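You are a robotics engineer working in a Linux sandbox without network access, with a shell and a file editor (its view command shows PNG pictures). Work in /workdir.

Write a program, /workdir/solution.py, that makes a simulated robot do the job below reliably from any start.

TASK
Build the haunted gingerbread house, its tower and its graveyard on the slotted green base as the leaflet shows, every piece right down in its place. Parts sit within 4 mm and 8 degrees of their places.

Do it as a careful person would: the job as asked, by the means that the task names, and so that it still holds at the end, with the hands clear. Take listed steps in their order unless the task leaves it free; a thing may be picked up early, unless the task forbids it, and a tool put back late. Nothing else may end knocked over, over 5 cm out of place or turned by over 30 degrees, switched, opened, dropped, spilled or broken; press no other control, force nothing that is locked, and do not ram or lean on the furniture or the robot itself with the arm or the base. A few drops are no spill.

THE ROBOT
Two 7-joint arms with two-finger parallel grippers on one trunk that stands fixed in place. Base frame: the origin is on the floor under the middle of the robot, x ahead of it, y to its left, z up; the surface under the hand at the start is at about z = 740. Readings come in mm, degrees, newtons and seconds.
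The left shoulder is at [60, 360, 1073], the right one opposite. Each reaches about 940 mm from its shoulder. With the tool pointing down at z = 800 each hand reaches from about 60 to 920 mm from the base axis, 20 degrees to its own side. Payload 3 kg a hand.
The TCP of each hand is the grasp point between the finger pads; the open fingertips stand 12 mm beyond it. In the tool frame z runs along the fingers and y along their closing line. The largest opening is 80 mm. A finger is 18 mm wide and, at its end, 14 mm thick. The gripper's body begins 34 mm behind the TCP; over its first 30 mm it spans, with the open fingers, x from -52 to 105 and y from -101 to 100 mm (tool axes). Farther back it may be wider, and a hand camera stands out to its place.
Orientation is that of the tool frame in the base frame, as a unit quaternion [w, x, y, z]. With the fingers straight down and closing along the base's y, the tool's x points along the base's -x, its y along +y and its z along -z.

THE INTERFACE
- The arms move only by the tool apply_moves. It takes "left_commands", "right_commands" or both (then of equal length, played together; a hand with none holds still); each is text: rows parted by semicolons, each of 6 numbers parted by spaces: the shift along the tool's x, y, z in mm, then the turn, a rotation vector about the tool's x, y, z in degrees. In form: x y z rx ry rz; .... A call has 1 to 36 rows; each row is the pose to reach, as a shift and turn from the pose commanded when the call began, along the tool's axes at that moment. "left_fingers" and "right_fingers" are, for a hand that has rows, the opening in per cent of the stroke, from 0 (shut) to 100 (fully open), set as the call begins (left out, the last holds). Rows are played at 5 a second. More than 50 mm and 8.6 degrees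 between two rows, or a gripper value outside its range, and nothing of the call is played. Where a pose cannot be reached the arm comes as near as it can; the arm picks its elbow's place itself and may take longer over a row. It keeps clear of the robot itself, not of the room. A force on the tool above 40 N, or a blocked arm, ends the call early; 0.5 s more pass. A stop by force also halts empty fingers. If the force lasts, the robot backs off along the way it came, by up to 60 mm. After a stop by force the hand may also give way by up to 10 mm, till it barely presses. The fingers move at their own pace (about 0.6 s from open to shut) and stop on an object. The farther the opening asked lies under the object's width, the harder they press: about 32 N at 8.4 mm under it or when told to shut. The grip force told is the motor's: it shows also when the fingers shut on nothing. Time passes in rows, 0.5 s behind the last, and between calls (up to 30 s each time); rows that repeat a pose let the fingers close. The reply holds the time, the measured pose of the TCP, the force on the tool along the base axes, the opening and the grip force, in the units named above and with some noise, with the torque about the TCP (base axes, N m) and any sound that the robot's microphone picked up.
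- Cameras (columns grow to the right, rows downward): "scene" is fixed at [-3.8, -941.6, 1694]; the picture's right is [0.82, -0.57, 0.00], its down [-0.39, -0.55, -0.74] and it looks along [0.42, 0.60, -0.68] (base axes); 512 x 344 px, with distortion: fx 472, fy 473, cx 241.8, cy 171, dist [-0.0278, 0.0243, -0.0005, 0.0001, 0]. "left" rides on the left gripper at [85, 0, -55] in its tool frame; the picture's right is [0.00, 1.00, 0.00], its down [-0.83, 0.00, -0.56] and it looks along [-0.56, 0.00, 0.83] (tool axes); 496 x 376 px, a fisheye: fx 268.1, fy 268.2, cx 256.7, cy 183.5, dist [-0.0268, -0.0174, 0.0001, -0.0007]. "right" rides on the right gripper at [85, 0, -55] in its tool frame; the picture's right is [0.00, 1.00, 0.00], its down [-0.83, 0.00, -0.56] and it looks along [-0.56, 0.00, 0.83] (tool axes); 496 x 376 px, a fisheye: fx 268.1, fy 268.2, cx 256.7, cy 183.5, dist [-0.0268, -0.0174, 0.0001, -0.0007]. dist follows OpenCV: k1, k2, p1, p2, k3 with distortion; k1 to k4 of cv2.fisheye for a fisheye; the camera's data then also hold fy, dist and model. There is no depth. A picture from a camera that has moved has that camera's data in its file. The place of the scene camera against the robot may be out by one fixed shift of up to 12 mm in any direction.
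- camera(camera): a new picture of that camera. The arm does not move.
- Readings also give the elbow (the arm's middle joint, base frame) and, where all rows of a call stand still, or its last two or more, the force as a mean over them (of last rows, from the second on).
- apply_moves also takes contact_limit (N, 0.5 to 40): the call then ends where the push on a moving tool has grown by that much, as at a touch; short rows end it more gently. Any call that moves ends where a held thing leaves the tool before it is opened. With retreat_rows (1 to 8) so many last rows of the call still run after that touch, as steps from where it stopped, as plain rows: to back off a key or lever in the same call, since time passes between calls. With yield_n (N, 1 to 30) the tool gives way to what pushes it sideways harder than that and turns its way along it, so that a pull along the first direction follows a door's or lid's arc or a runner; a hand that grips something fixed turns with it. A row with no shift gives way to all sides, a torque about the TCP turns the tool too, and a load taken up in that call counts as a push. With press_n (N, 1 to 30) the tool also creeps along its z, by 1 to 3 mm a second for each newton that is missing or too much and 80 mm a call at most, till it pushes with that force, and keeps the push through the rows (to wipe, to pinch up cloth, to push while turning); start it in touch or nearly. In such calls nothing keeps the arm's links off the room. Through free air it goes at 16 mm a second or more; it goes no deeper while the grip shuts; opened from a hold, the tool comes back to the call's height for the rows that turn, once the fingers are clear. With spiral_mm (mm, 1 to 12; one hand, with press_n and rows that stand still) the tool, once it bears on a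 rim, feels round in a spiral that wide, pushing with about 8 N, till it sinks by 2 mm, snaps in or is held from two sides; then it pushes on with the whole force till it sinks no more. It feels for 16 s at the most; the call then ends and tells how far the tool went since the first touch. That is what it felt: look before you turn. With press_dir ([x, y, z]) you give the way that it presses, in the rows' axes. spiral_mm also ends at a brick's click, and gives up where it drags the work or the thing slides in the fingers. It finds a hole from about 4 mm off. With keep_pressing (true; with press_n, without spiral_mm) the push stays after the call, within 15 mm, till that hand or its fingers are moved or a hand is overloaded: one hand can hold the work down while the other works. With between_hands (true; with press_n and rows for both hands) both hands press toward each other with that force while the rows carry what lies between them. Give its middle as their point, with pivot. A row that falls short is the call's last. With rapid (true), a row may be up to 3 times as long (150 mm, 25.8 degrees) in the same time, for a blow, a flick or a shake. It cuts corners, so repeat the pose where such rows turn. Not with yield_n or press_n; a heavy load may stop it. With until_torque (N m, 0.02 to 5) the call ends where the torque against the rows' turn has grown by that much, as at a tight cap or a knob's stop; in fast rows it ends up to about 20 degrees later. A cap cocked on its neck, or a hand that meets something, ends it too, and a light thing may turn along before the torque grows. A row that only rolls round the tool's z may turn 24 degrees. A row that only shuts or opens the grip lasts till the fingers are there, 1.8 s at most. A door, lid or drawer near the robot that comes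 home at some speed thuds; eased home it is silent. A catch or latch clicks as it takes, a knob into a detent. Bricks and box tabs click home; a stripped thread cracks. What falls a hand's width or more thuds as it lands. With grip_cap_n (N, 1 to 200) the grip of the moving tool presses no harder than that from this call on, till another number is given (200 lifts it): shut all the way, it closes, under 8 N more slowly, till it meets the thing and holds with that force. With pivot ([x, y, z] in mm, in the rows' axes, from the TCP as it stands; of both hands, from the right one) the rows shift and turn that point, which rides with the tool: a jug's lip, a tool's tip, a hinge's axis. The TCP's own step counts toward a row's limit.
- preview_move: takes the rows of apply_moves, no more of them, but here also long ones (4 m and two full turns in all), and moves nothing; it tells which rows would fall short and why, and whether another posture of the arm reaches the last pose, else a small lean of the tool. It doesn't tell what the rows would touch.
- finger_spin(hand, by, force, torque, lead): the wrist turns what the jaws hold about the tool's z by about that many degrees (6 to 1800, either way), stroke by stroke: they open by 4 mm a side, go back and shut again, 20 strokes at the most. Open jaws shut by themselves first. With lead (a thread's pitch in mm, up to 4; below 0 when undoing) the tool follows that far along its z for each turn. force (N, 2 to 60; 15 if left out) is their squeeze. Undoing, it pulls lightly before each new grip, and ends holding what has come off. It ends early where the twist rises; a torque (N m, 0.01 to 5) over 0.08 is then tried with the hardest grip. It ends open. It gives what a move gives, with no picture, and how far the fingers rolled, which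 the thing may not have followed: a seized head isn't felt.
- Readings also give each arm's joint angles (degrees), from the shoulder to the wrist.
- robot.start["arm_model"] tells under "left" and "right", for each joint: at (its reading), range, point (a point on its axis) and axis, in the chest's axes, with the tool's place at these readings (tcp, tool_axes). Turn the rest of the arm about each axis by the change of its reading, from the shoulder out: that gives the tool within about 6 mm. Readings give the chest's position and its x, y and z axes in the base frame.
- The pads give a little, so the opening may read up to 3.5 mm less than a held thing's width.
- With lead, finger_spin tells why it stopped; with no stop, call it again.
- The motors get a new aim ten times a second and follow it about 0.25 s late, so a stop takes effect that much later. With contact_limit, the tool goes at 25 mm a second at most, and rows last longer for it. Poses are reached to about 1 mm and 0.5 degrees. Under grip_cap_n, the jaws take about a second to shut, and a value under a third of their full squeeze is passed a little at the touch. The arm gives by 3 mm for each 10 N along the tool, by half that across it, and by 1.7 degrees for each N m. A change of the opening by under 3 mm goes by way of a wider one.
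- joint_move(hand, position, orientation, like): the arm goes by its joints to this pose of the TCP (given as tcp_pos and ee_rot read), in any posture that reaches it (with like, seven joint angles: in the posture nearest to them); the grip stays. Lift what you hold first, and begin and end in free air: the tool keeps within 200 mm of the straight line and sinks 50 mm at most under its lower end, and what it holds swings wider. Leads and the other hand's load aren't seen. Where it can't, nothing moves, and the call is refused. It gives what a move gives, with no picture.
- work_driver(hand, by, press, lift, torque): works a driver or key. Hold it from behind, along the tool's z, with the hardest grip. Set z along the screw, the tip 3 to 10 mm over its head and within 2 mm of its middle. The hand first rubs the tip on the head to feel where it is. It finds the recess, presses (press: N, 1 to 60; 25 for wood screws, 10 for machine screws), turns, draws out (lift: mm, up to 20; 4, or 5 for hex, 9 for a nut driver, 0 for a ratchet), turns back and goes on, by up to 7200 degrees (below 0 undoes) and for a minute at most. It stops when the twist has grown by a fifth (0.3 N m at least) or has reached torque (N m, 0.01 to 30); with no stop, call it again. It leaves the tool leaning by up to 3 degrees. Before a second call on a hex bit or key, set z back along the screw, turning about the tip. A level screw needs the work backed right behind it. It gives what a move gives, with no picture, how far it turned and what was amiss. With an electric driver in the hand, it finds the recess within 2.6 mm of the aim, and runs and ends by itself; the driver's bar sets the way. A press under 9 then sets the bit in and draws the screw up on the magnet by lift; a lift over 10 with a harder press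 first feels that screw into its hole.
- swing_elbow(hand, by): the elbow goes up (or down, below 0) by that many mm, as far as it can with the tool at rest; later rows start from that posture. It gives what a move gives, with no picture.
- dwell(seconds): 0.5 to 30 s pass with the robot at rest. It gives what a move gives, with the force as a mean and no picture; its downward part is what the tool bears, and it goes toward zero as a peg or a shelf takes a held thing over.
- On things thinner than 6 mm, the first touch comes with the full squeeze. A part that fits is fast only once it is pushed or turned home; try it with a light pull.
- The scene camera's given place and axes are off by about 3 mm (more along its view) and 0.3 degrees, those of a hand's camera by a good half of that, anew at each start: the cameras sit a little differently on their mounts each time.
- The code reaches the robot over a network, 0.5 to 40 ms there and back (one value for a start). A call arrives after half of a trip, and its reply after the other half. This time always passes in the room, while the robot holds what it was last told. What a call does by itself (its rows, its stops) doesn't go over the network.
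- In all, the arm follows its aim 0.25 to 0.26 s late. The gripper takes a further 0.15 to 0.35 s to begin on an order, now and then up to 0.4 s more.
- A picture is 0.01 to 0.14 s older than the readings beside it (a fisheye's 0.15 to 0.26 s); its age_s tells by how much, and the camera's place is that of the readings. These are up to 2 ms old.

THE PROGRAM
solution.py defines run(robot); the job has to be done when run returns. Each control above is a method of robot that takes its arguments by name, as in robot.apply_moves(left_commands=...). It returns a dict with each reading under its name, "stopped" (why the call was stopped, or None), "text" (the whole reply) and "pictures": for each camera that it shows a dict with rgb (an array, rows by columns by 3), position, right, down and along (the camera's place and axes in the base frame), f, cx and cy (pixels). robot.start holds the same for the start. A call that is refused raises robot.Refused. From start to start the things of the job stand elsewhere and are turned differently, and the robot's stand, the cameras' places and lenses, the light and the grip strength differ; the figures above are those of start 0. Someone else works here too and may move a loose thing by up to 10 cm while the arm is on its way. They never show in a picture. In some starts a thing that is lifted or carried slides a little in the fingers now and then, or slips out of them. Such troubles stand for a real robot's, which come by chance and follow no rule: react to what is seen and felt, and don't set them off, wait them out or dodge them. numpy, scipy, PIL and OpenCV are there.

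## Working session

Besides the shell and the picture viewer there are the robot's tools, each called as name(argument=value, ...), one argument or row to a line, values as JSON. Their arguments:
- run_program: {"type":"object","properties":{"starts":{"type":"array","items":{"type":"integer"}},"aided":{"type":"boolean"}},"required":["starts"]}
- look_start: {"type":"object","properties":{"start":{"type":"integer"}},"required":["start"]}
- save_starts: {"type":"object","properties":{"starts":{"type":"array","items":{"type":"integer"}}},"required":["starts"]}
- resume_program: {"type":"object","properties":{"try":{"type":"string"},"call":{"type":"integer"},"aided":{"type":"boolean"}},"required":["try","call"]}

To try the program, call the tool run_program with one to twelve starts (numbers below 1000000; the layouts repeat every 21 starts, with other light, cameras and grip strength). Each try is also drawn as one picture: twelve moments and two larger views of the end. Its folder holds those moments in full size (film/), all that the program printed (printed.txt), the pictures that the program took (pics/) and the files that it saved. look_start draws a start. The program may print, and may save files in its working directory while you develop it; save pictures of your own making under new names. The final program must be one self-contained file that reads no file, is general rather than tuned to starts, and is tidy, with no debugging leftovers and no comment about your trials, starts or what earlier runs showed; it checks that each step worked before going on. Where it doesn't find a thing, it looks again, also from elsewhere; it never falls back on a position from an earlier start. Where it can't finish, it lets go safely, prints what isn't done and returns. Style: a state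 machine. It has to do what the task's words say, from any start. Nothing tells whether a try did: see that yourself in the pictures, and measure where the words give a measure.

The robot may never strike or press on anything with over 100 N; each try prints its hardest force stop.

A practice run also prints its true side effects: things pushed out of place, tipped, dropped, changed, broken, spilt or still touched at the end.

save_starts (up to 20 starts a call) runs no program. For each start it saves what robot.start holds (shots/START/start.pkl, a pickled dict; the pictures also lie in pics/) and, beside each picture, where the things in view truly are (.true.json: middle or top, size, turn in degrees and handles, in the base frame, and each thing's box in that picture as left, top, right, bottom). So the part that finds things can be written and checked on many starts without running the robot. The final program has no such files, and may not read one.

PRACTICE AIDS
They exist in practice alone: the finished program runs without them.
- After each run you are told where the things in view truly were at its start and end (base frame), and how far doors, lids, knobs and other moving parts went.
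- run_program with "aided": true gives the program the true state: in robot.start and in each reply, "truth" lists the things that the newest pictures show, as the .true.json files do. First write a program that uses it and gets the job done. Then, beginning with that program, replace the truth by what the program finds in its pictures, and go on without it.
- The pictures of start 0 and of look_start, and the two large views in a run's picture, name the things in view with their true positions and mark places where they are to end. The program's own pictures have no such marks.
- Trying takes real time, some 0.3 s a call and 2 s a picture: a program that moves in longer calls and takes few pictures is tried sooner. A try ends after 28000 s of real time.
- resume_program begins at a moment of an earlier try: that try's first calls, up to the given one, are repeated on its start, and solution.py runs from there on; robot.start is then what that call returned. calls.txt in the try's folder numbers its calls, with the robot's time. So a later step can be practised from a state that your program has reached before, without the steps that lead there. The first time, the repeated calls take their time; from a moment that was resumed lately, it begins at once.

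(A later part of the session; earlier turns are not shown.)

```bash
cd /workdir/dev; cat src/60_view.py
```

```text
# ----------------------------------------------------------------------------------------------
# Pictures
# ----------------------------------------------------------------------------------------------

# Each colour in a balanced picture, as (red less green, blue less green, log of brightness):
# its middle, the way in which shade spreads it, and its width across that way.
PALETTE = {
    PALE: ((0.17, -0.16, 0.10), (-0.02, 0.00, 0.20), 0.030),
    BLUE: ((-0.10, 0.05, 0.02), (-0.01, 0.01, 0.10), 0.019),
    WOOD: ((0.43, -0.35, 0.01), (-0.03, 0.00, 0.10), 0.030),
    GREEN: ((-0.09, -0.37, -0.24), (0.01, 0.02, 0.10), 0.035),
    BISCUIT: ((0.76, -0.46, -0.56), (-0.18, 0.08, 0.30), 0.090),
    PURPLE: ((0.51, 0.40, -0.34), (-0.01, -0.08, 0.13), 0.081),
    ORANGE: ((0.95, -0.62, -0.25), (-0.05, 0.05, 0.25), 0.090),
    BRICK: ((0.77, -0.19, -0.96), (-0.20, 0.02, 0.28), 0.146),
    STONE: ((0.33, -0.26, -0.19), (-0.06, 0.03, 0.24), 0.073),
    LIQUORICE: ((0.49, -0.22, -1.15), (-0.17, 0.04, 0.44), 0.103),
    YELLOW: ((0.42, -0.95, -0.30), (0.00, 0.05, 0.30), 0.080),
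    BLACK: ((0.08, -0.08, -1.60), (0.00, 0.00, 0.40), 0.100),
}
# How far a pixel that looks like one colour (column) still speaks for another (row).
KINSHIP = np.eye(len(PALETTE) + 1, len(PALETTE), dtype=np.float32)
KINSHIP[PALE, STONE] = KINSHIP[STONE, PALE] = KINSHIP[BISCUIT, YELLOW] = 1.0
KINSHIP[BISCUIT, [ORANGE, BRICK]] = KINSHIP[[ORANGE, BRICK], BISCUIT] = KINSHIP[LIQUORICE, [BRICK, BLACK]] = 0.6
# The logs of red and of blue over green for the table, the mat, the racks and the base.
BACKDROP = np.array([(0.16, -0.18), (-0.10, 0.05), (0.37, -0.45), (-0.08, -0.40)])


@lru_cache(maxsize=32)
def gripper_shape(gap):
    """The fingers at this gap and the hand's body, for telling what they hide."""
    low, high = gripper_boxes(gap)
    return Shape([block(*zip(a, b), PALE, 100) for a, b in zip(low - 1, high + 1)][:2 * len(FINGER) + 4])


def colour_features(rgb):
    level = rgb.mean(-1) + 8
    return np.stack([(rgb[..., 0] - rgb[..., 1]) / level, (rgb[..., 2] - rgb[..., 1]) / level, np.log(level)], -1)


def sample(image, pixels):
    """The image's values at these places (any array of column and row)."""
    flat = pixels.reshape(-1, 2).astype(np.float32)
    flat = np.pad(flat, ((0, -len(flat) % 256 + 256), (0, 0))).reshape(-1, 256, 2)
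    values = cv2.remap(image, flat, None, cv2.INTER_LINEAR, borderMode=cv2.BORDER_REPLICATE)
    return values.reshape(-1, *image.shape[2:])[:pixels.size // 2].reshape(pixels.shape[:-1] + image.shape[2:])


class Camera:
    """What has been learnt of a hand's camera: its true pose in the one given, and its colour cast."""

    def __init__(self):
        self.mount, self.tints = np.eye(4), np.zeros((200, 200), np.float32)

    def learn_tints(self, rgb):
        logs = np.log(rgb[:250:3, ::3][rgb[:250:3, ::3, 1] > 50] + 4)
        self.tints += np.histogram2d(logs[:, 0] - logs[:, 1], logs[:, 2] - logs[:, 1], 200, [(-1.005, 0.995)] * 2)[0]

    def gains(self):
        """The gains of red, green and blue that bring the backdrop to its usual colours."""
        density = cv2.GaussianBlur(self.tints, (0, 0), 2.5) ** 0.25
        match = sum(density[x - 25:x + 26, y - 25:y + 26] for x, y in np.rint(100 + 100 * BACKDROP).astype(int))
        red, blue = (np.array(np.unravel_index(match.argmax(), match.shape)) - 25) / 100
        return np.exp([-red, 0, -blue]).astype(np.float32)


class View:
    """A hand camera's picture, with the grippers (shape and pose) as they stood. Its drift is the twist
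    by which the arm's true place differs from the one that was read."""

    def __init__(self, picture, camera, grippers):
        self.camera, self.grippers, self.drift = camera, grippers, np.eye(4)
        axes = Rotation.from_matrix(np.array([picture["right"], picture["down"], picture["along"]]).T)
        self.given = pose_of(picture["position"], axes.as_matrix())
        self.focal, self.centre = np.array([picture["f"], picture["fy"]]), np.array([picture["cx"], picture["cy"]])
        self.bend = np.r_[np.array(picture["dist"])[::-1], 1.0]
        self.rgb = cv2.GaussianBlur(np.asarray(picture["rgb"], np.float32), (0, 0), 0.6)
        camera.learn_tints(self.rgb)

    @property
    def pose(self):
        return self.given @ self.drift @ self.camera.mount

    @property
    def eye(self):
        return self.pose[:3, 3]

    def features(self):
        features = colour_features(self.rgb * self.camera.gains())
        near = [np.linalg.norm(features[..., :2] - PALETTE[colour][0][:2], axis=-1) < 0.08 for colour in (BLUE, GREEN)]
        levels = np.concatenate([features[..., 2][mask] - PALETTE[colour][0][2] for mask, colour in zip(near, (BLUE, GREEN))])
        features[..., 2] -= np.median(levels) if len(levels) > 2000 else np.percentile(features[..., 2], 75)
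        return features

    @cached_property
    def percentages(self):
        """For each colour, a picture of how likely each pixel is to show it. Black means a small dark spot,
        icing a thin bright line, and yellow a hue that is yellower than biscuit."""
        features, odds = self.features(), np.zeros((len(PALETTE), *self.rgb.shape[:2]), np.float32)
        for colour, (middle, streak, width) in PALETTE.items():
            whiten = np.linalg.inv(np.linalg.cholesky(np.outer(streak, streak) + np.diag([width, width, 0.12]) ** 2))
            off = cv2.transform(features, np.column_stack([whiten, -whiten @ middle]))
            odds[colour] = np.linalg.det(whiten) / (1 + np.einsum("ijk,ijk->ij", off, off) / 7) ** 5
        chances = np.tensordot(KINSHIP, odds, 1) / (odds.sum(0) + 0.3)
        dip = cv2.morphologyEx(np.log(self.rgb[..., 0] + 8), cv2.MORPH_BLACKHAT, np.ones((11, 11)))
        ridge = cv2.dilate(cv2.morphologyEx(np.log(self.rgb[..., 2] + 8), cv2.MORPH_TOPHAT, np.ones((9, 9))), np.ones((3, 3)))
        redness, blueness = features[..., 0], features[..., 1]
        chances[BLACK], chances[ICING] = dip / (dip + 0.2), np.clip(ridge / 0.5 - 0.2, 0, 1)
        chances[YELLOW] = np.clip((-blueness / np.maximum(redness - blueness, 0.9) - 0.4) / 0.2, 0, 1)
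        return np.rint(100 * chances).astype(np.uint8)

    def chances(self, colour):
        return self.percentages[colour] * np.float32(0.01)

    @cached_property
    def relief(self):
        """How much each pixel's brightness stands out from that of the pale ones around it, from 0 to 1."""
        level = np.clip(100 * self.features()[..., 2] + 170, 0, 255)
        size = round(55 * self.focal[0] / np.clip(self.eye[2] - TABLE_Z, 110, 400)) | 1
        neutral = 255 * (np.indices(level.shape).sum(0) % 2)
        excess = level - cv2.medianBlur(np.where(self.chances(PALE) > 0.6, level, neutral).astype(np.uint8), size) - 0.5
        return cv2.morphologyEx(np.clip(np.maximum(excess, -0.5 * excess) / 7 - 0.4, 0, 1), cv2.MORPH_CLOSE, np.ones((5, 5)))

    def chance(self, colours, pixels):
        """How likely each place in the picture (the first axis goes with the colours) shows its colour."""
        found = np.zeros(pixels.shape[:-1], np.float32)
        for colour in np.unique(colours):
            found[colours == colour] = 0.01 * sample(self.percentages[colour], pixels[colours == colour])
        return found

    def pixels(self, points):
        pose = self.pose
        x, y, z = pose[:3, :3].T @ (points - pose[:3, 3]).reshape(-1, 3).T
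        off_axis = np.sqrt(x * x + y * y) + 1e-9
        angle = np.minimum(np.arctan2(off_axis, z), 1.4)
        bent = angle * np.polyval(self.bend, angle * angle) / off_axis
        pixels = [x * bent * self.focal[0] + self.centre[0], y * bent * self.focal[1] + self.centre[1]]
        return np.stack(pixels, 1).reshape(*points.shape[:-1], 2)

    def scale(self, points):
        """Pixels to a millimetre at these points."""
        return self.focal[0] / np.linalg.norm(points - self.eye, axis=-1)

    def rays(self, pixels):
        flat = (pixels - self.centre) / self.focal
        angle = bent = np.maximum(np.linalg.norm(flat, axis=-1, keepdims=True), 1e-9)
        for _ in range(5):
            angle = np.minimum(bent / np.polyval(self.bend, angle ** 2), 1.4)
        return np.concatenate([flat / bent * np.sin(angle), np.cos(angle)], -1) @ self.pose[:3, :3].T

    def bare(self, screens):
        """A picture that is one where the view shows none of these screens (shape and pose)."""
        height, width = self.rgb.shape[:2]
        pixels = np.stack(np.meshgrid(np.arange(1.5, width, 4), np.arange(1.5, height, 4)), -1)
        free = in_sight(self.eye, self.eye + 3000 * self.rays(pixels.reshape(-1, 2)), screens).reshape(pixels.shape[:2])
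        return cv2.erode(cv2.resize(free.astype(np.float32), (width, height)), np.ones((3, 3)))

    @cached_property
    def field(self):
        """A picture that is one where the view is good and shows no gripper."""
        inside = np.zeros(self.rgb.shape[:2], np.float32)
        cv2.circle(inside, np.rint(self.centre).astype(int), round(0.92 * self.focal[0]), 1, -1)
        return np.pad((inside * self.bare(self.grippers))[2:-2, 2:-2], 2)

    def sees(self, points, things):
        """Which points lie in the picture, with no gripper and none of these things before them."""
        pixels = self.pixels(points)
        seen = ((pixels > 3) & (pixels < np.array(self.rgb.shape[1::-1]) - 4)).all(1)
        seen &= np.linalg.norm((pixels - self.centre) / self.focal, axis=1) < 0.92
        seen[seen] = in_sight(self.eye, points[seen], self.grippers + screens_of(things))
        return seen


def screens_of(things):
    return [(thing.shape, thing.pose) for thing in things]


def in_sight(eye, points, screens):
    """Which points the eye sees past these screens (shape and pose)."""
    seen = np.ones(len(points), bool)
    if len(points):
        rays, reach = unit(points - eye), np.linalg.norm(points - eye, axis=1)
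        for shape, pose in screens:
            way = carry(pose, shape.middle) - eye
            if ((rays @ way) ** 2).max() > way @ way - shape.radius ** 2:
                seen &= shape.entry(pose, eye, rays) > reach - 1.5
    return seen


# ----------------------------------------------------------------------------------------------
# Fitting the models to the pictures
# ----------------------------------------------------------------------------------------------

MOUNT_SPREAD, DRIFT_SPREAD = (2, 2, 2.5, 0.2, 0.2, 0.2), (1.2, 1.2, 1.2, 0.15, 0.15, 0.15)


def twisted(twist):
    return shift(*twist[:3]) @ turn(*twist[3:])


def twist_of(pose):
    return np.r_[pose[:3, 3], rotation_vector(pose[:3, :3])]


@dataclass
class Guess:
    """A pose for a thing. It may differ from the first one by a twist (mm and degrees, in the frame
    given) of about this spread."""
    thing: Thing
    first: np.ndarray
    frame: np.ndarray
    spread: tuple
    twist: np.ndarray = field(default_factory=lambda: np.zeros(6))

    @property
    def pose(self):
        return self.frame @ twisted(self.twist) @ inverse(self.frame) @ self.first


def level_guess(thing, pose, across=20.0, up=0.01, tilt=0.001, heading=30.0):
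    return Guess(thing, pose, shift(*carry(pose, thing.shape.middle)), (across, across, up, tilt, tilt, heading))


@dataclass
class Matches:
    """Edge points of a model, each with the picture's edge nearby: how far outward that lies (pixels),
    how clear it is (0 to 1), how a move of the point shows across the edge, the point's length, and
    the chance that its colour goes on beyond it."""
    at: np.ndarray
    offset: np.ndarray
    clarity: np.ndarray
    slope: np.ndarray
    length: np.ndarray
    beyond: np.ndarray


def visible_outline(view, shape, pose, others):
    """The outline's points that the view sees, their pixels, and the outward ways in the picture."""
    edges = shape.outline(pose, view.eye)
    margin = edges["inward"] * (1.5 / view.scale(edges["at"]))[:, None]
    edges = edges[view.sees(np.concatenate([edges["at"] + margin, edges["at"] - margin]), others).reshape(2, -1).all(0)]
    pixels, ahead, inside = view.pixels(edges["at"] + np.array([0 * edges["along"], edges["along"], edges["inward"]]))
    outward = unit((ahead - pixels)[:, ::-1] * (1, -1))
    return edges, pixels, -outward * np.sign(dot(outward, inside - pixels))[:, None]


def match_edges(view, shape, pose, others, reach):
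    """Searches across the model's outline, up to reach (mm), for the picture's edges."""
    edges, pixels, outward = visible_outline(view, shape, pose, others)
    scale, rows = view.scale(edges["at"]), np.arange(len(edges))
    reach = np.clip(reach * scale, 1.6, 16)
    steps = np.arange(-4 - 2 * np.ceil(reach.max(initial=0)), 5 + 2 * np.ceil(reach.max(initial=0))) / 2
    line = pixels[:, None] + steps[:, None] * outward[:, None]
    rgb = sum(sample(view.rgb, line + side * (outward[:, ::-1] * (1, -1))[:, None]) for side in (-1, 0, 1)) / 3
    piped, blue = (edges["colour"] == ICING)[:, None], rgb[..., 2]
    ridge = 1.5 * np.maximum(0, blue[:, 3:-3] - np.maximum(blue[:, :-6], blue[:, 6:]))
    strength = np.where(piped, ridge, np.linalg.norm(rgb[:, 4:-2] - rgb[:, 2:-4], axis=2))
    before, peak, after = strength[:, :-2], strength[:, 1:-1], strength[:, 2:]
    contrast, chance = peak / (rgb[:, 4:-4].mean(2) + 30), view.chance(edges["colour"], line)
    icing = view.chance(np.full(len(edges), ICING), line[:, 8:]) * (edges["colour"] == BISCUIT)[:, None]
    inside, outside = np.maximum(chance[:, :-8], chance[:, 2:-6]), np.maximum(chance[:, 8:], icing) * ~piped
    clarity = contrast / (contrast + 0.06) * (0.3 + 0.7 * inside) * (1 - 0.6 * outside) * ((peak >= before) & (peak > after))
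    away = np.abs(steps[4:-4]) / reach[:, None]
    best = (clarity * np.where(away <= 1, 1 - 0.4 * away ** 2, 0)).argmax(1)
    before, peak, after = before[rows, best], peak[rows, best], after[rows, best]
    offset = steps[4:-4][best] + 0.25 * (after - before) / np.maximum(2 * peak - before - after, 1e-6)
    slope = np.stack([dot(view.pixels(edges["at"] + 0.1 * axis) - pixels, outward) / 0.1 for axis in np.eye(3)], 1)
    clarity = clarity[rows, best] * (away[rows, best] <= 1)
    beyond = chance[:, -1] * ~np.isin(edges["colour"], (PALE, STONE, ICING))
    return Matches(edges["at"], np.where(clarity > 0, offset, 0), clarity, slope, edges["length"] * scale, beyond)


def twist_rates(frame, matches):
    """How the matched points move across their edges, for each part of a twist in this frame."""
    slope, arm = matches.slope @ frame[:3, :3], (matches.at - frame[:3, 3]) @ frame[:3, :3]
    return np.hstack([slope, np.radians(np.cross(arm, slope))])


def fit(views, guesses, things, reaches, drifting=False, cameras=()):
    """Moves the guesses until the models' outlines lie on the pictures' edges, and with them the views'
    drifts, if asked, and the mounts of the cameras named. The things may hide the outlines."""
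    drifters = list(views) if drifting else []
    unknowns = [*guesses, *drifters, *cameras]
    spreads = [guess.spread for guess in guesses] + [DRIFT_SPREAD] * len(drifters) + [MOUNT_SPREAD] * len(cameras)
    prior = np.concatenate(spreads) ** -2.0
    for reach in reaches:
        rates, offsets, weights, limits = [], [], [], []
        for view, guess in product(views, guesses):
            found = match_edges(view, guess.thing.shape, guess.pose, [t for t in things if t is not guess.thing], reach)
            own, seeing = twist_rates(guess.frame @ shift(*guess.twist[:3]), found), -twist_rates(view.pose, found)
            rates.append(np.hstack([own * (unknown is guess) + seeing * (unknown is view or unknown is view.camera)
                                    for unknown in unknowns]))
            scale = view.scale(found.at)
            offsets.append(found.offset)
            weights.append(found.clarity ** 2 * found.length / 6 / (0.3 ** 2 + (0.25 * scale) ** 2))
            limits.append(np.maximum(0.5, 0.3 * reach * scale))
        rates, offsets, weights, limits = map(np.concatenate, (rates, offsets, weights, limits))
        twists = np.concatenate([guess.twist for guess in guesses] + [twist_of(view.drift) for view in drifters]
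                                + [twist_of(camera.mount) for camera in cameras])
        step = np.zeros(len(prior))
        for slack in (3, 1.7, 1, 1):
            trust = weights / (1 + ((offsets - rates @ step) / (slack * limits)) ** 2) ** 2
            stiffness = rates.T @ (rates * trust[:, None]) + np.diag(prior)
            step = np.linalg.solve(stiffness, rates.T @ (trust * offsets) - prior * twists)
        twists = iter((twists + step).reshape(-1, 6))
        for guess in guesses:
            guess.twist = next(twists)
        for view in drifters:
            view.drift = twisted(next(twists))
        for camera in cameras:
            camera.mount = twisted(next(twists))


def facing_spots(view, shape, pose):
    """The spots on the shape's faces that are turned to the view: places, colours, areas in pixels."""
    at, normals = carry(pose, shape.spots["at"]), shape.spots["normal"] @ pose[:3, :3].T
    facing = dot(unit(view.eye - at), normals)
    keep = facing > 0.15
    return at[keep], shape.spots["colour"][keep], (shape.spots["area"] * facing * view.scale(at) ** 2)[keep]


@dataclass
class Verdict:
    """How well pictures bear out a pose: the shares of the outline that lie on clear edges and of the
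    faces that have their colour, the share of the surroundings that have it too, and the length
    of outline seen (pixels)."""
    edges: float
    inside: float
    around: float
    seen: float


def judge(views, shape, pose, others):
    sums = np.zeros(4)
    for view in views:
        found = match_edges(view, shape, pose, others, 1.5)
        at, colours, areas = facing_spots(view, shape, pose)
        areas = areas * view.sees(at, others)
        close = 1 / (1 + (found.offset / np.maximum(0.8, 0.7 * view.scale(found.at))) ** 4)
        sums += (found.length @ (np.minimum(1, found.clarity / 0.45) * close),
                 found.length.sum() * (areas @ view.chance(colours, view.pixels(at))) / max(areas.sum(), 1e-6),
                 found.length @ found.beyond, found.length.sum())
    return Verdict(*(sums[:3] / max(sums[3], 1e-6)), sums[3])


def mark_shares(views, kind, poses, others):
    """For each of these poses of the same form, how well their colours show at the marks that the
    views would see, and how much of the marks they would see at all."""
    at, normals = carry(poses, kind.marks["at"]), kind.marks["normal"] @ np.swapaxes(poses[..., :3, :3], -1, -2)
    shown, seen = np.zeros((2, len(poses)))
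    for view in views:
        weights = np.clip(3 * dot(unit(view.eye - at), normals) - 0.5, 0, 1) * view.scale(at)
        weights *= view.sees(at.reshape(-1, 3), others).reshape(weights.shape)
        shown += dot(weights, view.chance(kind.marks["colour"], view.pixels(at).swapaxes(0, 1)).T - 0.25)
        seen += weights.sum(1)
    return shown, seen
```

```bash
cd /workdir/dev; cat src/70_search.py src/80_eyes.py
```

```text
# ----------------------------------------------------------------------------------------------
# Finding things in the pictures
# ----------------------------------------------------------------------------------------------

MAP_STEP = 4.0
MAP = np.stack(np.meshgrid(np.arange(250, 1200, MAP_STEP), np.arange(-800, 700, MAP_STEP), [0], indexing="ij"), -1)[:, :, 0]
MARKED = 0.1
NEIGHBOURS = np.array(list(product((0, -1, 1), repeat=3)), float)


@cache
def telling_spots(shape, count):
    """Spots of equal area, spread over the shape's telling faces."""
    spots = shape.spots
    if shape.radius > 100:
        spots = spots[(spots["colour"] != PALE) & (spots["normal"] @ (0, -0.3, 1) > 0.5)]
    total = np.cumsum(spots["area"])
    spots = spots[np.searchsorted(total, (np.arange(count) + 0.5) / count * total[-1])]
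    spots["area"] = total[-1] / count
    return spots


def moved(poses, pivot, steps):
    """Each pose after each step (x, y, heading), the turn being about the pivot in its own frame."""
    pivots = carry(poses, pivot[None])[:, None, 0]
    turns = Rotation.from_rotvec(np.outer(steps[:, 2], UP), degrees=True).as_matrix()
    result = np.tile(np.eye(4), (len(poses), len(steps), 1, 1))
    result[..., :3, :3] = turns @ poses[:, None, :3, :3]
    result[..., :3, 3] = pivots + steps * (1, 1, 0) - result[..., :3, :3] @ pivot
    return result


def read_marks(views, kind, pose, others):
    """The turn about the part's own axis that best lays its marks where the views show them, how much
    of them then shows, and what share that is of those in sight."""
    if kind.marks is None:
        return np.eye(4), 0.0, 0.0
    angles = np.arange(-180 / kind.faces, 180 / kind.faces, 1.5) if kind.faces < kind.sides else np.zeros(1)
    shown, seen = mark_shares(views, kind, pose @ np.array([turn(z=angle) for angle in angles]), others)
    best = np.argmax(shown - 1e-4 * np.abs(angles))
    share = shown[best] / (seen[best] + 0.5)
    return turn(z=angles[best]), shown[best] * (share > MARKED), share


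def seatings(kind, pose):
    """The poses that a part may have in the socket for this pose: upright or, if it is a panel, leaning."""
    upright = shift(*pose[:3, 3]) @ turn(z=yaw_of(pose))
    return [upright @ turn(x=lean) for lean in ((0, -7, 7) if kind.sides == 2 and kind.peg else (0,))]


@dataclass
class Sighting:
    """A pose with what the views say of it: their verdict, how well the part's colours fill it, and what
    read_marks tells."""
    pose: np.ndarray
    seated: bool
    verdict: Verdict
    fill: float
    spin: np.ndarray = None
    faced: float = 0.0
    marked: float = 0.0

    @property
    def worth(self):
        worth = self.verdict.edges + 0.4 * (self.fill - self.verdict.around) + 0.5 * self.marked
        worth += 0.08 * (self.seated and self.pose[2, 2] > 0.998)
        return worth * self.verdict.seen / (self.verdict.seen + 50)


class Search:
    """The search for one thing: first for patches of its colours that nothing known explains, then
    for the poses that cover most of such a patch, which are then fitted and judged by their edges."""

    def __init__(self, views, world, thing):
        self.views, self.world, self.thing, self.shape = views, world, thing, thing.shape
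        self.others = world.seen(thing)
        self.spots = telling_spots(self.shape, 200 if self.shape.radius > 100 else 70)
        self.pivot = self.spots["at"].mean(0)
        self.size = np.sqrt(np.mean(dot(self.spots["at"] - self.pivot, self.spots["at"] - self.pivot)))
        explained = [other for other in self.others if other is not world.bench and not (other is world.base and thing.kind)]
        screens = screens_of(explained) + ([(PATH, world.base.pose)] if thing.kind and not thing.seated else [])
        self.fields = [view.field * view.bare(screens) for view in views]
        self.clues = [{colour: (self.chance(view, colour) - 0.35) * field for colour in np.unique(self.spots["colour"])}
                      for view, field in zip(views, self.fields)]

    def chance(self, view, colour):
        if colour not in (PALE, STONE):
            return view.chances(colour)
        return view.chances(colour) * np.maximum(view.relief, 1 - view.bare(screens_of([self.world.bench])))

    def resting(self, poses):
        """The poses at the height at which the thing would rest."""
        if self.thing.kind:
            return self.world.laid_down(self.shape, poses)
        poses[..., 2, 3] = self.thing.level
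        return poses

    def seeds(self, count):
        """The middles of the likeliest patches on a map of the table."""
        points = MAP.copy()
        if self.thing.kind:
            points[..., 2] = self.world.floor(points) + 0.9 * self.size
        else:
            points[..., 2] = self.thing.level + self.pivot[2]
        colours = [colour for colour in self.clues[0] if (self.spots["colour"] == colour).mean() > 0.15]
        sums = np.zeros((1 + len(colours), *MAP.shape[:2]), np.float32)
        for view, field, clues in zip(self.views, self.fields, self.clues):
            pixels, pictures = view.pixels(points), [field] + [np.abs(clues[colour] + 0.35 * field) for colour in colours]
            sums += view.scale(points) * np.array([sample(picture, pixels) for picture in pictures])
        shares = [cv2.GaussianBlur((total / (sums[0] + 0.5)) ** 1.5, (0, 0), 0.4 * self.size / MAP_STEP) for total in sums[1:]]
        share = np.prod(shares, axis=0) ** (1 / len(shares))
        if self.thing.kind:
            ways = np.rint(circle(1.5 * self.shape.radius / MAP_STEP, 16)[:8]).astype(int)
            share -= 0.8 * np.max([np.minimum(np.roll(share, way, (0, 1)), np.roll(share, -way, (0, 1))) for way in ways], axis=0)
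        found = []
        while len(found) < count and share.max() > 0.05:
            cell = np.unravel_index(share.argmax(), share.shape)
            found.append(points[cell])
            share[np.linalg.norm(points - points[cell], axis=-1) < 1.5 * self.size] = 0
        return found

    def cover(self, poses, chosen):
        """For each pose, the clues that the thing would cover in the chosen views, and its area there."""
        at, normals = carry(poses, self.spots["at"]), self.spots["normal"] @ np.swapaxes(poses[..., :3, :3], -1, -2)
        total, area = np.zeros((2, *poses.shape[:-2]))
        for number in chosen:
            view, sight = self.views[number], self.views[number].eye - at
            pixels = view.pixels(at)
            sizes = np.maximum(0, np.einsum("...i,...i", sight, normals)) * np.einsum("...i,...i", sight, sight) ** -1.5
            for colour, clue in self.clues[number].items():
                which = self.spots["colour"] == colour
                total += dot(sample(clue, pixels[..., which, :]), sizes[..., which])
            area += dot(sample(self.fields[number], pixels), sizes)
        return total, area

    def best_views(self, place, count=5):
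        """The numbers of the views that show most of what is at this place."""
        points = place + self.size * np.vstack([np.zeros(3), np.eye(3), -np.eye(3)[:2]])
        worths = np.array([sample(field, view.pixels(points)).mean() * view.scale(place)
                           for view, field in zip(self.views, self.fields)])
        return [number for number in np.argsort(-worths)[:count] if worths[number] > 0.15]

    def stands(self):
        """The ways in which the thing may stand or lie, by its tilt. The bench and the leaflet face the robot."""
        kind = self.thing.kind
        if kind:
            spans = [(tilt, 0, 360 if tilt % 180 else 360 / kind.sides) for tilt in kind.rests]
        else:
            spans = [(0, 0, 360) if self.thing is self.world.base else (0, -130, -49)]
        return [np.array([turn(z=heading) @ turn(x=tilt) for heading in np.arange(*span, 20)]) for tilt, *span in spans]

    def rough_poses(self, seed, stands, chosen):
        """The poses near the seed that cover most, each unlike the others."""
        poses, step = shift(*seed) @ stands @ shift(*-self.pivot), 0.45 * self.size
        steps = np.array([(x, y, 0) for x, y in product(range(-2, 3), repeat=2)], float)
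        for keep, share in ((6, 1), (4, 0.5), (3, 0.25), (3, 0.12)):
            trials = self.resting(moved(poses, self.pivot, steps * (step, step, 20) * share))
            totals = self.cover(trials, chosen)[0]
            ranked, poses, steps = trials[np.arange(len(trials)), totals.argmax(1)][np.argsort(-totals.max(1))], [], NEIGHBOURS
            for pose in ranked:
                if len(poses) < keep and all(apart(pose, other)[1] > 35 for other in poses):
                    poses.append(pose)
            poses = np.array(poses)
        return poses

    def sighting(self, pose, seated, chosen):
        """The pose fitted to the chosen views, and what they say of it."""
        views, kind = [self.views[number] for number in chosen], self.thing.kind
        turning = 0.001 if kind and kind.sides == ROUND else 1
        if not kind:
            guess, reaches = level_guess(self.thing, pose), (16, 10, 6, 3, 2)
        elif seated:
            guess, reaches = Guess(self.thing, pose, pose, (0.8, 0.8, 0.3, 1, 0.5, 30 * turning / kind.shape.radius)), (3, 2, 1.5)
        elif kind.peg and angle_between(pose[:3, 2], UP) < 3:
            guess, reaches = level_guess(self.thing, pose, 8, 0.4, 0.3, 20 * turning), (5, 3.5, 2.5, 2)
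        else:
            guess, reaches = level_guess(self.thing, pose, 8, 2, 4, 20), (5, 3.5, 2.5, 2)
        fit(views, [guess], self.others, reaches)
        pose = guess.pose
        total, area = self.cover(pose, chosen)
        found = Sighting(pose, seated, judge(views, self.shape, pose, self.others), total / (0.65 * area + 1e-12))
        if kind:
            found.spin, found.faced, found.marked = read_marks(views, kind, pose, self.others)
        if kind and not seated:
            sunk = max(0, self.resting(pose)[2, 3] - pose[2, 3])
            found.pose, found.verdict.edges = shift(z=sunk) @ pose, found.verdict.edges - 0.05 * max(0, sunk - 2)
        return found

    def sightings(self, seed):
        chosen = self.best_views(seed, 5 if self.thing.kind else 8)
        if not chosen:
            return []
        trials = [(pose, False) for stands in self.stands() for pose in self.rough_poses(seed, stands, chosen)]
        if self.thing.kind:
            sockets = [pose for pose in map(self.world.goal, self.world.sockets(self.thing))
                       if np.linalg.norm((pose[:3, 3] - seed)[:2]) < 25]
            trials += [(pose, True) for socket in sockets for pose in seatings(self.thing.kind, socket)]
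        return [self.sighting(pose, seated, chosen) for pose, seated in trials]

    def near(self, poses, seated):
        """The best of the sightings that begin at these poses."""
        return max((self.sighting(pose, seated, range(len(self.views))) for pose in poses), key=lambda found: found.worth)

    def best(self, seeds):
        return max((found for seed in seeds for found in self.sightings(seed)), key=lambda found: found.worth, default=None)


# ----------------------------------------------------------------------------------------------
# Looking
# ----------------------------------------------------------------------------------------------

# The right hand's stops for a survey, in the bench's frame (x, y, z, heading); the left's are their mirror images.
SURVEY_STOPS = ((90, -130, 255, -10), (420, -110, 255, 15), (300, 20, 255, 0), (130, 0, 200, 80), (-40, 0, 180, -50))
# Poses of a camera that looks at the origin from one unit away.
OUTLOOKS = np.array([turn(z=heading) @ turn(x=-90 - rise) @ shift(z=-1) @ turn(z=roll)
                     for heading, rise, roll in product(range(0, 360, 20), (22, 38, 55, 75), (180, 135, 225, 90, 270))])
SEARCH_ORDER = ("roof", "spire", "wide drum", "slim drum", "chimney", "pumpkin", "window gable", "door gable",
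                "side wall", "tree", "fence", "gravestone", "ghost")
LIKELY, CLEAR = 0.45, 0.35


class Eyes:
    """Takes pictures with the hands' cameras and keeps the world in step with them."""

    def __init__(self, body):
        self.body, self.world = body, body.world
        self.cameras, self.calibrated = {hand: Camera() for hand in HANDS}, False

    def grippers(self, *hands):
        return [(gripper_shape(round(self.body.gap(hand))), self.body.tool(hand)) for hand in hands]

    def look(self, *hands):
        """New views, one from each of these hands, brought into line with the base and the bench."""
        body = self.body
        body.rest()
        pictures = [body.robot.camera(camera=hand)["pictures"][hand] for hand in hands]
        body.drifts.update({hand: np.eye(4) for hand in hands})
        body.place_loads()
        views = [View(picture, self.cameras[hand], self.grippers(*HANDS)) for hand, picture in zip(hands, pictures)]
        if self.calibrated:
            self.align(views, [self.world.base, self.world.bench], (4.5, 3, 2, 1.5))
        return views

    def align(self, views, grounds, reaches, across=0.6, heading=0.15):
        """Fits new views and these grounds to each other, and notes the drifts of the hands that took them."""
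        guesses = [level_guess(ground, ground.pose, across, heading=heading) for ground in grounds]
        fit(views, guesses, self.world.seen(), reaches, drifting=True)
        for guess in guesses:
            self.world.put_ground(guess.thing, guess.pose)
        for hand, view in product(HANDS, views):
            if view.camera is self.cameras[hand]:
                self.body.drifts[hand] = view.given @ view.drift @ inverse(view.given)
        for view in views:
            view.grippers = self.grippers(*HANDS)
        self.body.place_loads()

    def lens(self, hand):
        return self.body.tool(hand) @ LENS

    def outlook(self, hand, spots, distances, others, taken):
        """The cost and the posture of this hand's best view of these spots (places and normals) past the
        other things. It is to look along none of the lines of sight already taken."""
        body, arm, (at, normals) = self.body, self.body.arms[hand], spots
        lenses = np.tile(OUTLOOKS, (len(distances), 1, 1, 1))
        lenses[..., :3, 3] = at.mean(0) + lenses[..., :3, 3] * np.reshape(distances, (-1, 1, 1))
        lenses = lenses.reshape(-1, 4, 4)
        tools = lenses @ inverse(LENS)
        joints, costs = arm.solve(tools)
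        costs += (angle_between(tools[:, :3, 2], -UP) / 60) ** 2 + np.linalg.norm(lenses[:, :3, 3] - at.mean(0), axis=1) / 90
        costs += np.linalg.norm((joints - body.joints(hand)) * JOINT_WEIGHTS, axis=1) / 120
        costs += sum(5 * (lenses[:, :3, 2] @ sight).clip(-1 if body.loads[OTHER[hand]] else 0, 1) ** 2 for sight in taken)
        balls = body.balls(OTHER[hand]) if body.loads[OTHER[hand]] else body.arms[OTHER[hand]].trunk
        screens = screens_of(others) + (self.grippers(OTHER[hand]) if body.loads[OTHER[hand]] else [])
        live = np.nonzero(np.isfinite(costs))[0]
        live = live[body.room_along(hand, joints[live], body.terrain(), balls, (STROKE, 40)) > 14]
        eyes, which = np.unique(lenses[live, :3, 3].round(), axis=0, return_inverse=True)
        shown = np.array([dot(unit(eye - at), normals).clip(0, 0.6) @ in_sight(eye, at, screens) for eye in eyes])
        if not shown.any():
            return np.inf, None
        costs = costs[live] + 6 * (1 - shown[which.ravel()] / shown.max())
        return costs.min(), joints[live[costs.argmin()]]

    def move_to_see(self, hands, thing, taken=(), distances=(170, 240, 330), spots=None):
        """Brings the best placed of these hands to where its camera sees the thing, or these spots of it,
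        well. Returns that hand, or None."""
        spots = telling_spots(thing.shape, 40) if spots is None else spots
        spots = carry(thing.pose, spots["at"]), spots["normal"] @ thing.pose[:3, :3].T
        outlooks = {hand: self.outlook(hand, spots, distances, self.world.seen(thing), taken) for hand in hands}
        hand = min(hands, key=lambda hand: outlooks[hand][0])
        if outlooks[hand][1] is None:
            return None
        self.body.travel(hand, outlooks[hand][1], STROKE if self.body.gap(hand) < STROKE - 5 else None)
        return hand

    def look_closely(self, thing, views=(), **options):
        """A close view of the thing, if one can be had, from a side that these views do not show it from."""
        taken = [unit(thing.middle - view.eye) for view in views]
        hand = self.move_to_see(HANDS, thing, taken, **options)
        return self.look(hand) if hand else []

    def find_ground(self, thing, views, seeds=1):
        """Searches the views for the base, the bench or the leaflet. Returns whether it was found."""
        search = Search(views, self.world, thing)
        found = search.best(search.seeds(seeds))
        if found is None or found.worth < CLEAR:
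            return False
        if thing.pose is None or thing is self.world.leaflet:
            thing.pose = found.pose
        else:
            self.world.put_ground(thing, found.pose)
        return True

    def shows(self, ground, views):
        verdict = judge(views, ground.shape, ground.pose, self.world.seen(ground))
        return verdict.edges > 0.55 or verdict.seen < 150

    def follow_ground(self, ground, views):
        """Fits new views to the base or the bench alone, searching for it if it has moved. Returns whether they show it."""
        self.align(views, [ground], (2, 1.5))
        if not self.shows(ground, views):
            self.align(views, [ground], (12, 8, 5, 3, 1.5), 10, 4)
        if not self.shows(ground, views) and self.find_ground(ground, views):
            self.align(views, [ground], (4.5, 3, 2, 1.5), 3, 1)
        return self.shows(ground, views)

    def calibrate(self, views):
        """Fits the base, the bench, the cameras' mounts and the views' drifts together."""
        world = self.world
        guesses = [level_guess(ground, ground.pose) for ground in (world.base, world.bench)]
        fit(views, guesses, world.seen(), (6, 4, 3, 2, 1.5), True, list(self.cameras.values()))
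        for guess in guesses:
            world.put_ground(guess.thing, guess.pose)
        self.calibrated = True

    def first_sight(self):
        """Finds the base and the bench roughly, from where the hands are or else from above the table."""
        world, body = self.world, self.body
        views = self.look(*HANDS)
        for ahead, aside in ((0, 0), (150, 100), (150, -150)):
            if all(thing.pose is not None or self.find_ground(thing, views) for thing in (world.base, world.bench)):
                return
            for hand, arm in body.arms.items():
                above = shift(430 + ahead, (1 + aside / 360) * arm.shoulder[1] / 1.5, 1120) @ DOWN
                body.travel(hand, arm.solve(above[None])[0][0])
                views += self.look(hand)
        raise Setback("the base or its mat is not to be seen")

    def survey_views(self, aside):
        """Views of the whole bench, from stops that are moved aside by so much."""
        views = []
        for hand, side in zip(HANDS, (-1, 1)):
            stops = [shift(side * (x + aside), y - abs(aside), z) @ turn(z=90 + side * heading) for x, y, z, heading in SURVEY_STOPS]
            postures, strains = self.body.arms[hand].solve(self.world.bench.pose @ np.array(stops) @ DOWN)
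            for joints in postures[np.isfinite(strains)]:
                self.body.travel(hand, joints, STROKE if self.body.gap(hand) < STROKE - 5 else None)
                views += self.look(hand)
            self.body.park(hand)
        return views

    def take(self, part, found):
        """Notes a sighting. The heading that marks gave before stays, unless this sighting shows them as well."""
        part.pose, part.seated, part.doubt = found.pose, found.seated, 0 if found.seated else 1
        if found.faced >= min(part.faced, WELL_FACED):
            part.pose, part.faced = found.pose @ found.spin, found.faced

    def confirm(self, part, views):
        """Fits the part to the views near where it was. Returns whether they show it there."""
        found = Search(views, self.world, part).near(seatings(part.kind, part.pose) if part.seated else [part.pose], part.seated)
        if found.worth > LIKELY:
            self.take(part, found)
        return found.worth > LIKELY

    def search(self, part, views, seeds=None):
        """Searches the views for the part, all over or near the seeds. Returns whether it was found."""
        part.pose, part.seated, part.faced = None, False, 0.0
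        search = Search(views, self.world, part)
        found = search.best(search.seeds(5 if part.name == "ghost" else 3) if seeds is None else seeds)
        if found is not None and found.worth > LIKELY:
            self.take(part, found)
        return part.pose is not None

    def make_sure(self, part, views):
        """Takes close views of a part that a search has found, until they agree with the search."""
        close = []
        for _ in range(4):
            before = part.pose
            close += self.look_closely(part, close)
            if not self.search(part, views + close, None if part.name == "ghost" else [part.middle]):
                if not self.search(part, views + close):
                    return
            same = np.linalg.norm(carry(before, part.shape.middle) - part.middle) < 6
            if same and angle_between(before[:3, 2], part.pose[:3, 2]) < 12:
                break
        self.find_face(part, close)

    def find_face(self, part, views):
        """Looks at a part that has one face from where that face may be, until it is seen well."""
        views = list(views)
        for _ in range(4):
            if part.kind.faces > 1 or part.faced > WELL_FACED:
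                return
            close = self.look_closely(part, views[-1:] * (not part.faced), spots=part.kind.marks)
            views, part.faced = views + close, 0.0
            if not close or not self.confirm(part, views):
                return

    def survey(self, aside):
        """Looks the whole bench over and finds the parts that are not in their places yet."""
        world = self.world
        if world.bench.pose is None or world.base.pose is None:
            self.first_sight()
        views = self.survey_views(aside)
        if not (self.find_ground(world.base, views) and self.find_ground(world.bench, views)):
            raise Setback("the base or its mat is not to be seen")
        self.calibrate(views)
        self.find_ground(world.leaflet, views, 3)
        spare = sorted(world.spare_parts(), key=lambda part: SEARCH_ORDER.index(part.name))
        for part in spare:
            racks = [socket for socket in world.sockets(part) if socket.on == "bench" and socket.kind == part.name]
            if part.pose is None and part.kind.sides == 2 and racks:
                part.pose, part.seated = world.goal(racks[0]), True
        doubted = [part for part in spare if part.pose is None or not self.confirm(part, views)]
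        for part in doubted:
            part.pose = None
        for part in [part for part in doubted if self.search(part, views)]:
            self.make_sure(part, views)

    def find_again(self, part):
        """Looks for a part around where it was last known to be. Returns whether it was found."""
        views = []
        for _ in range(2):
            views += self.look_closely(part, views, distances=(300,))
        last = part.pose
        for ground in (self.world.bench, self.world.base):
            if not self.shows(ground, views):
                self.follow_ground(ground, views)
        if views and self.search(part, views):
            self.make_sure(part, views)
        return part.pose is not None and part.pose is not last

    def measure_load(self, hand, views):
        """Fits the part in this hand to the views. Returns whether they show it there."""
        part, in_tool = self.body.loads[hand]
        tool, others, best = self.body.tool(hand), self.world.seen(part), (0, None)
        frame, cocking = tool @ shift(z=PAD_Z), 0.25 if self.body.gap(hand) < 10 else 1.2
        for x, z, swing in product((0, -5, 5), (0, 5), (0, -12, 12)):
            first = frame @ shift(x, 0, z) @ turn(y=swing) @ inverse(frame) @ tool @ in_tool
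            loose = 1 if x or z or swing else 0.4
            guess = Guess(part, first, frame, (3 * loose, 0.6, 3 * loose, cocking, 8 * loose, cocking))
            fit(views, [guess], others, (4, 3, 2, 1.5))
            edges = judge(views, part.shape, guess.pose, others).edges - 0.1 * (loose - 0.4)
            best = max(best, (edges, guess.pose), key=lambda found: found[0])
            if best[0] > 0.75:
                break
        if best[0] < CLEAR:
            return False
        part.pose = best[1]
        spin, faced, _ = read_marks(views, part.kind, part.pose, others)
        if part.kind.faces > 1 and faced > min(part.faced, WELL_FACED):
            part.pose, part.faced = part.pose @ spin, faced
        self.body.loads[hand] = part, inverse(tool) @ part.pose
        return True

    def measure_seat(self, part, goal, views):
        """Fits a part that should be seated at the goal, from further sides if these views do not show it
        sitting right. Returns whether it does sit right, or None if it is not to be seen there."""
        views = list(views)
        for more in (True, True, False):
            search = Search(views, self.world, part)
            found = search.near(seatings(part.kind, goal), True)
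            raised = search.near([shift(z=rise) @ goal for rise in (5, PEG)], True)
            found = raised if raised.worth > found.worth + 0.1 else found
            right = np.linalg.norm(carry(found.pose, part.shape.middle) - carry(goal, part.shape.middle)) < 3
            right &= angle_between(found.pose[:3, 2], UP) < 4
            close = [] if (right and found.worth > 0.6) or not more else self.look_closely(part, views[-2:])
            if not close:
                break
            views += close
        if found.worth < LIKELY:
            return None
        self.take(part, found)
        return right
```

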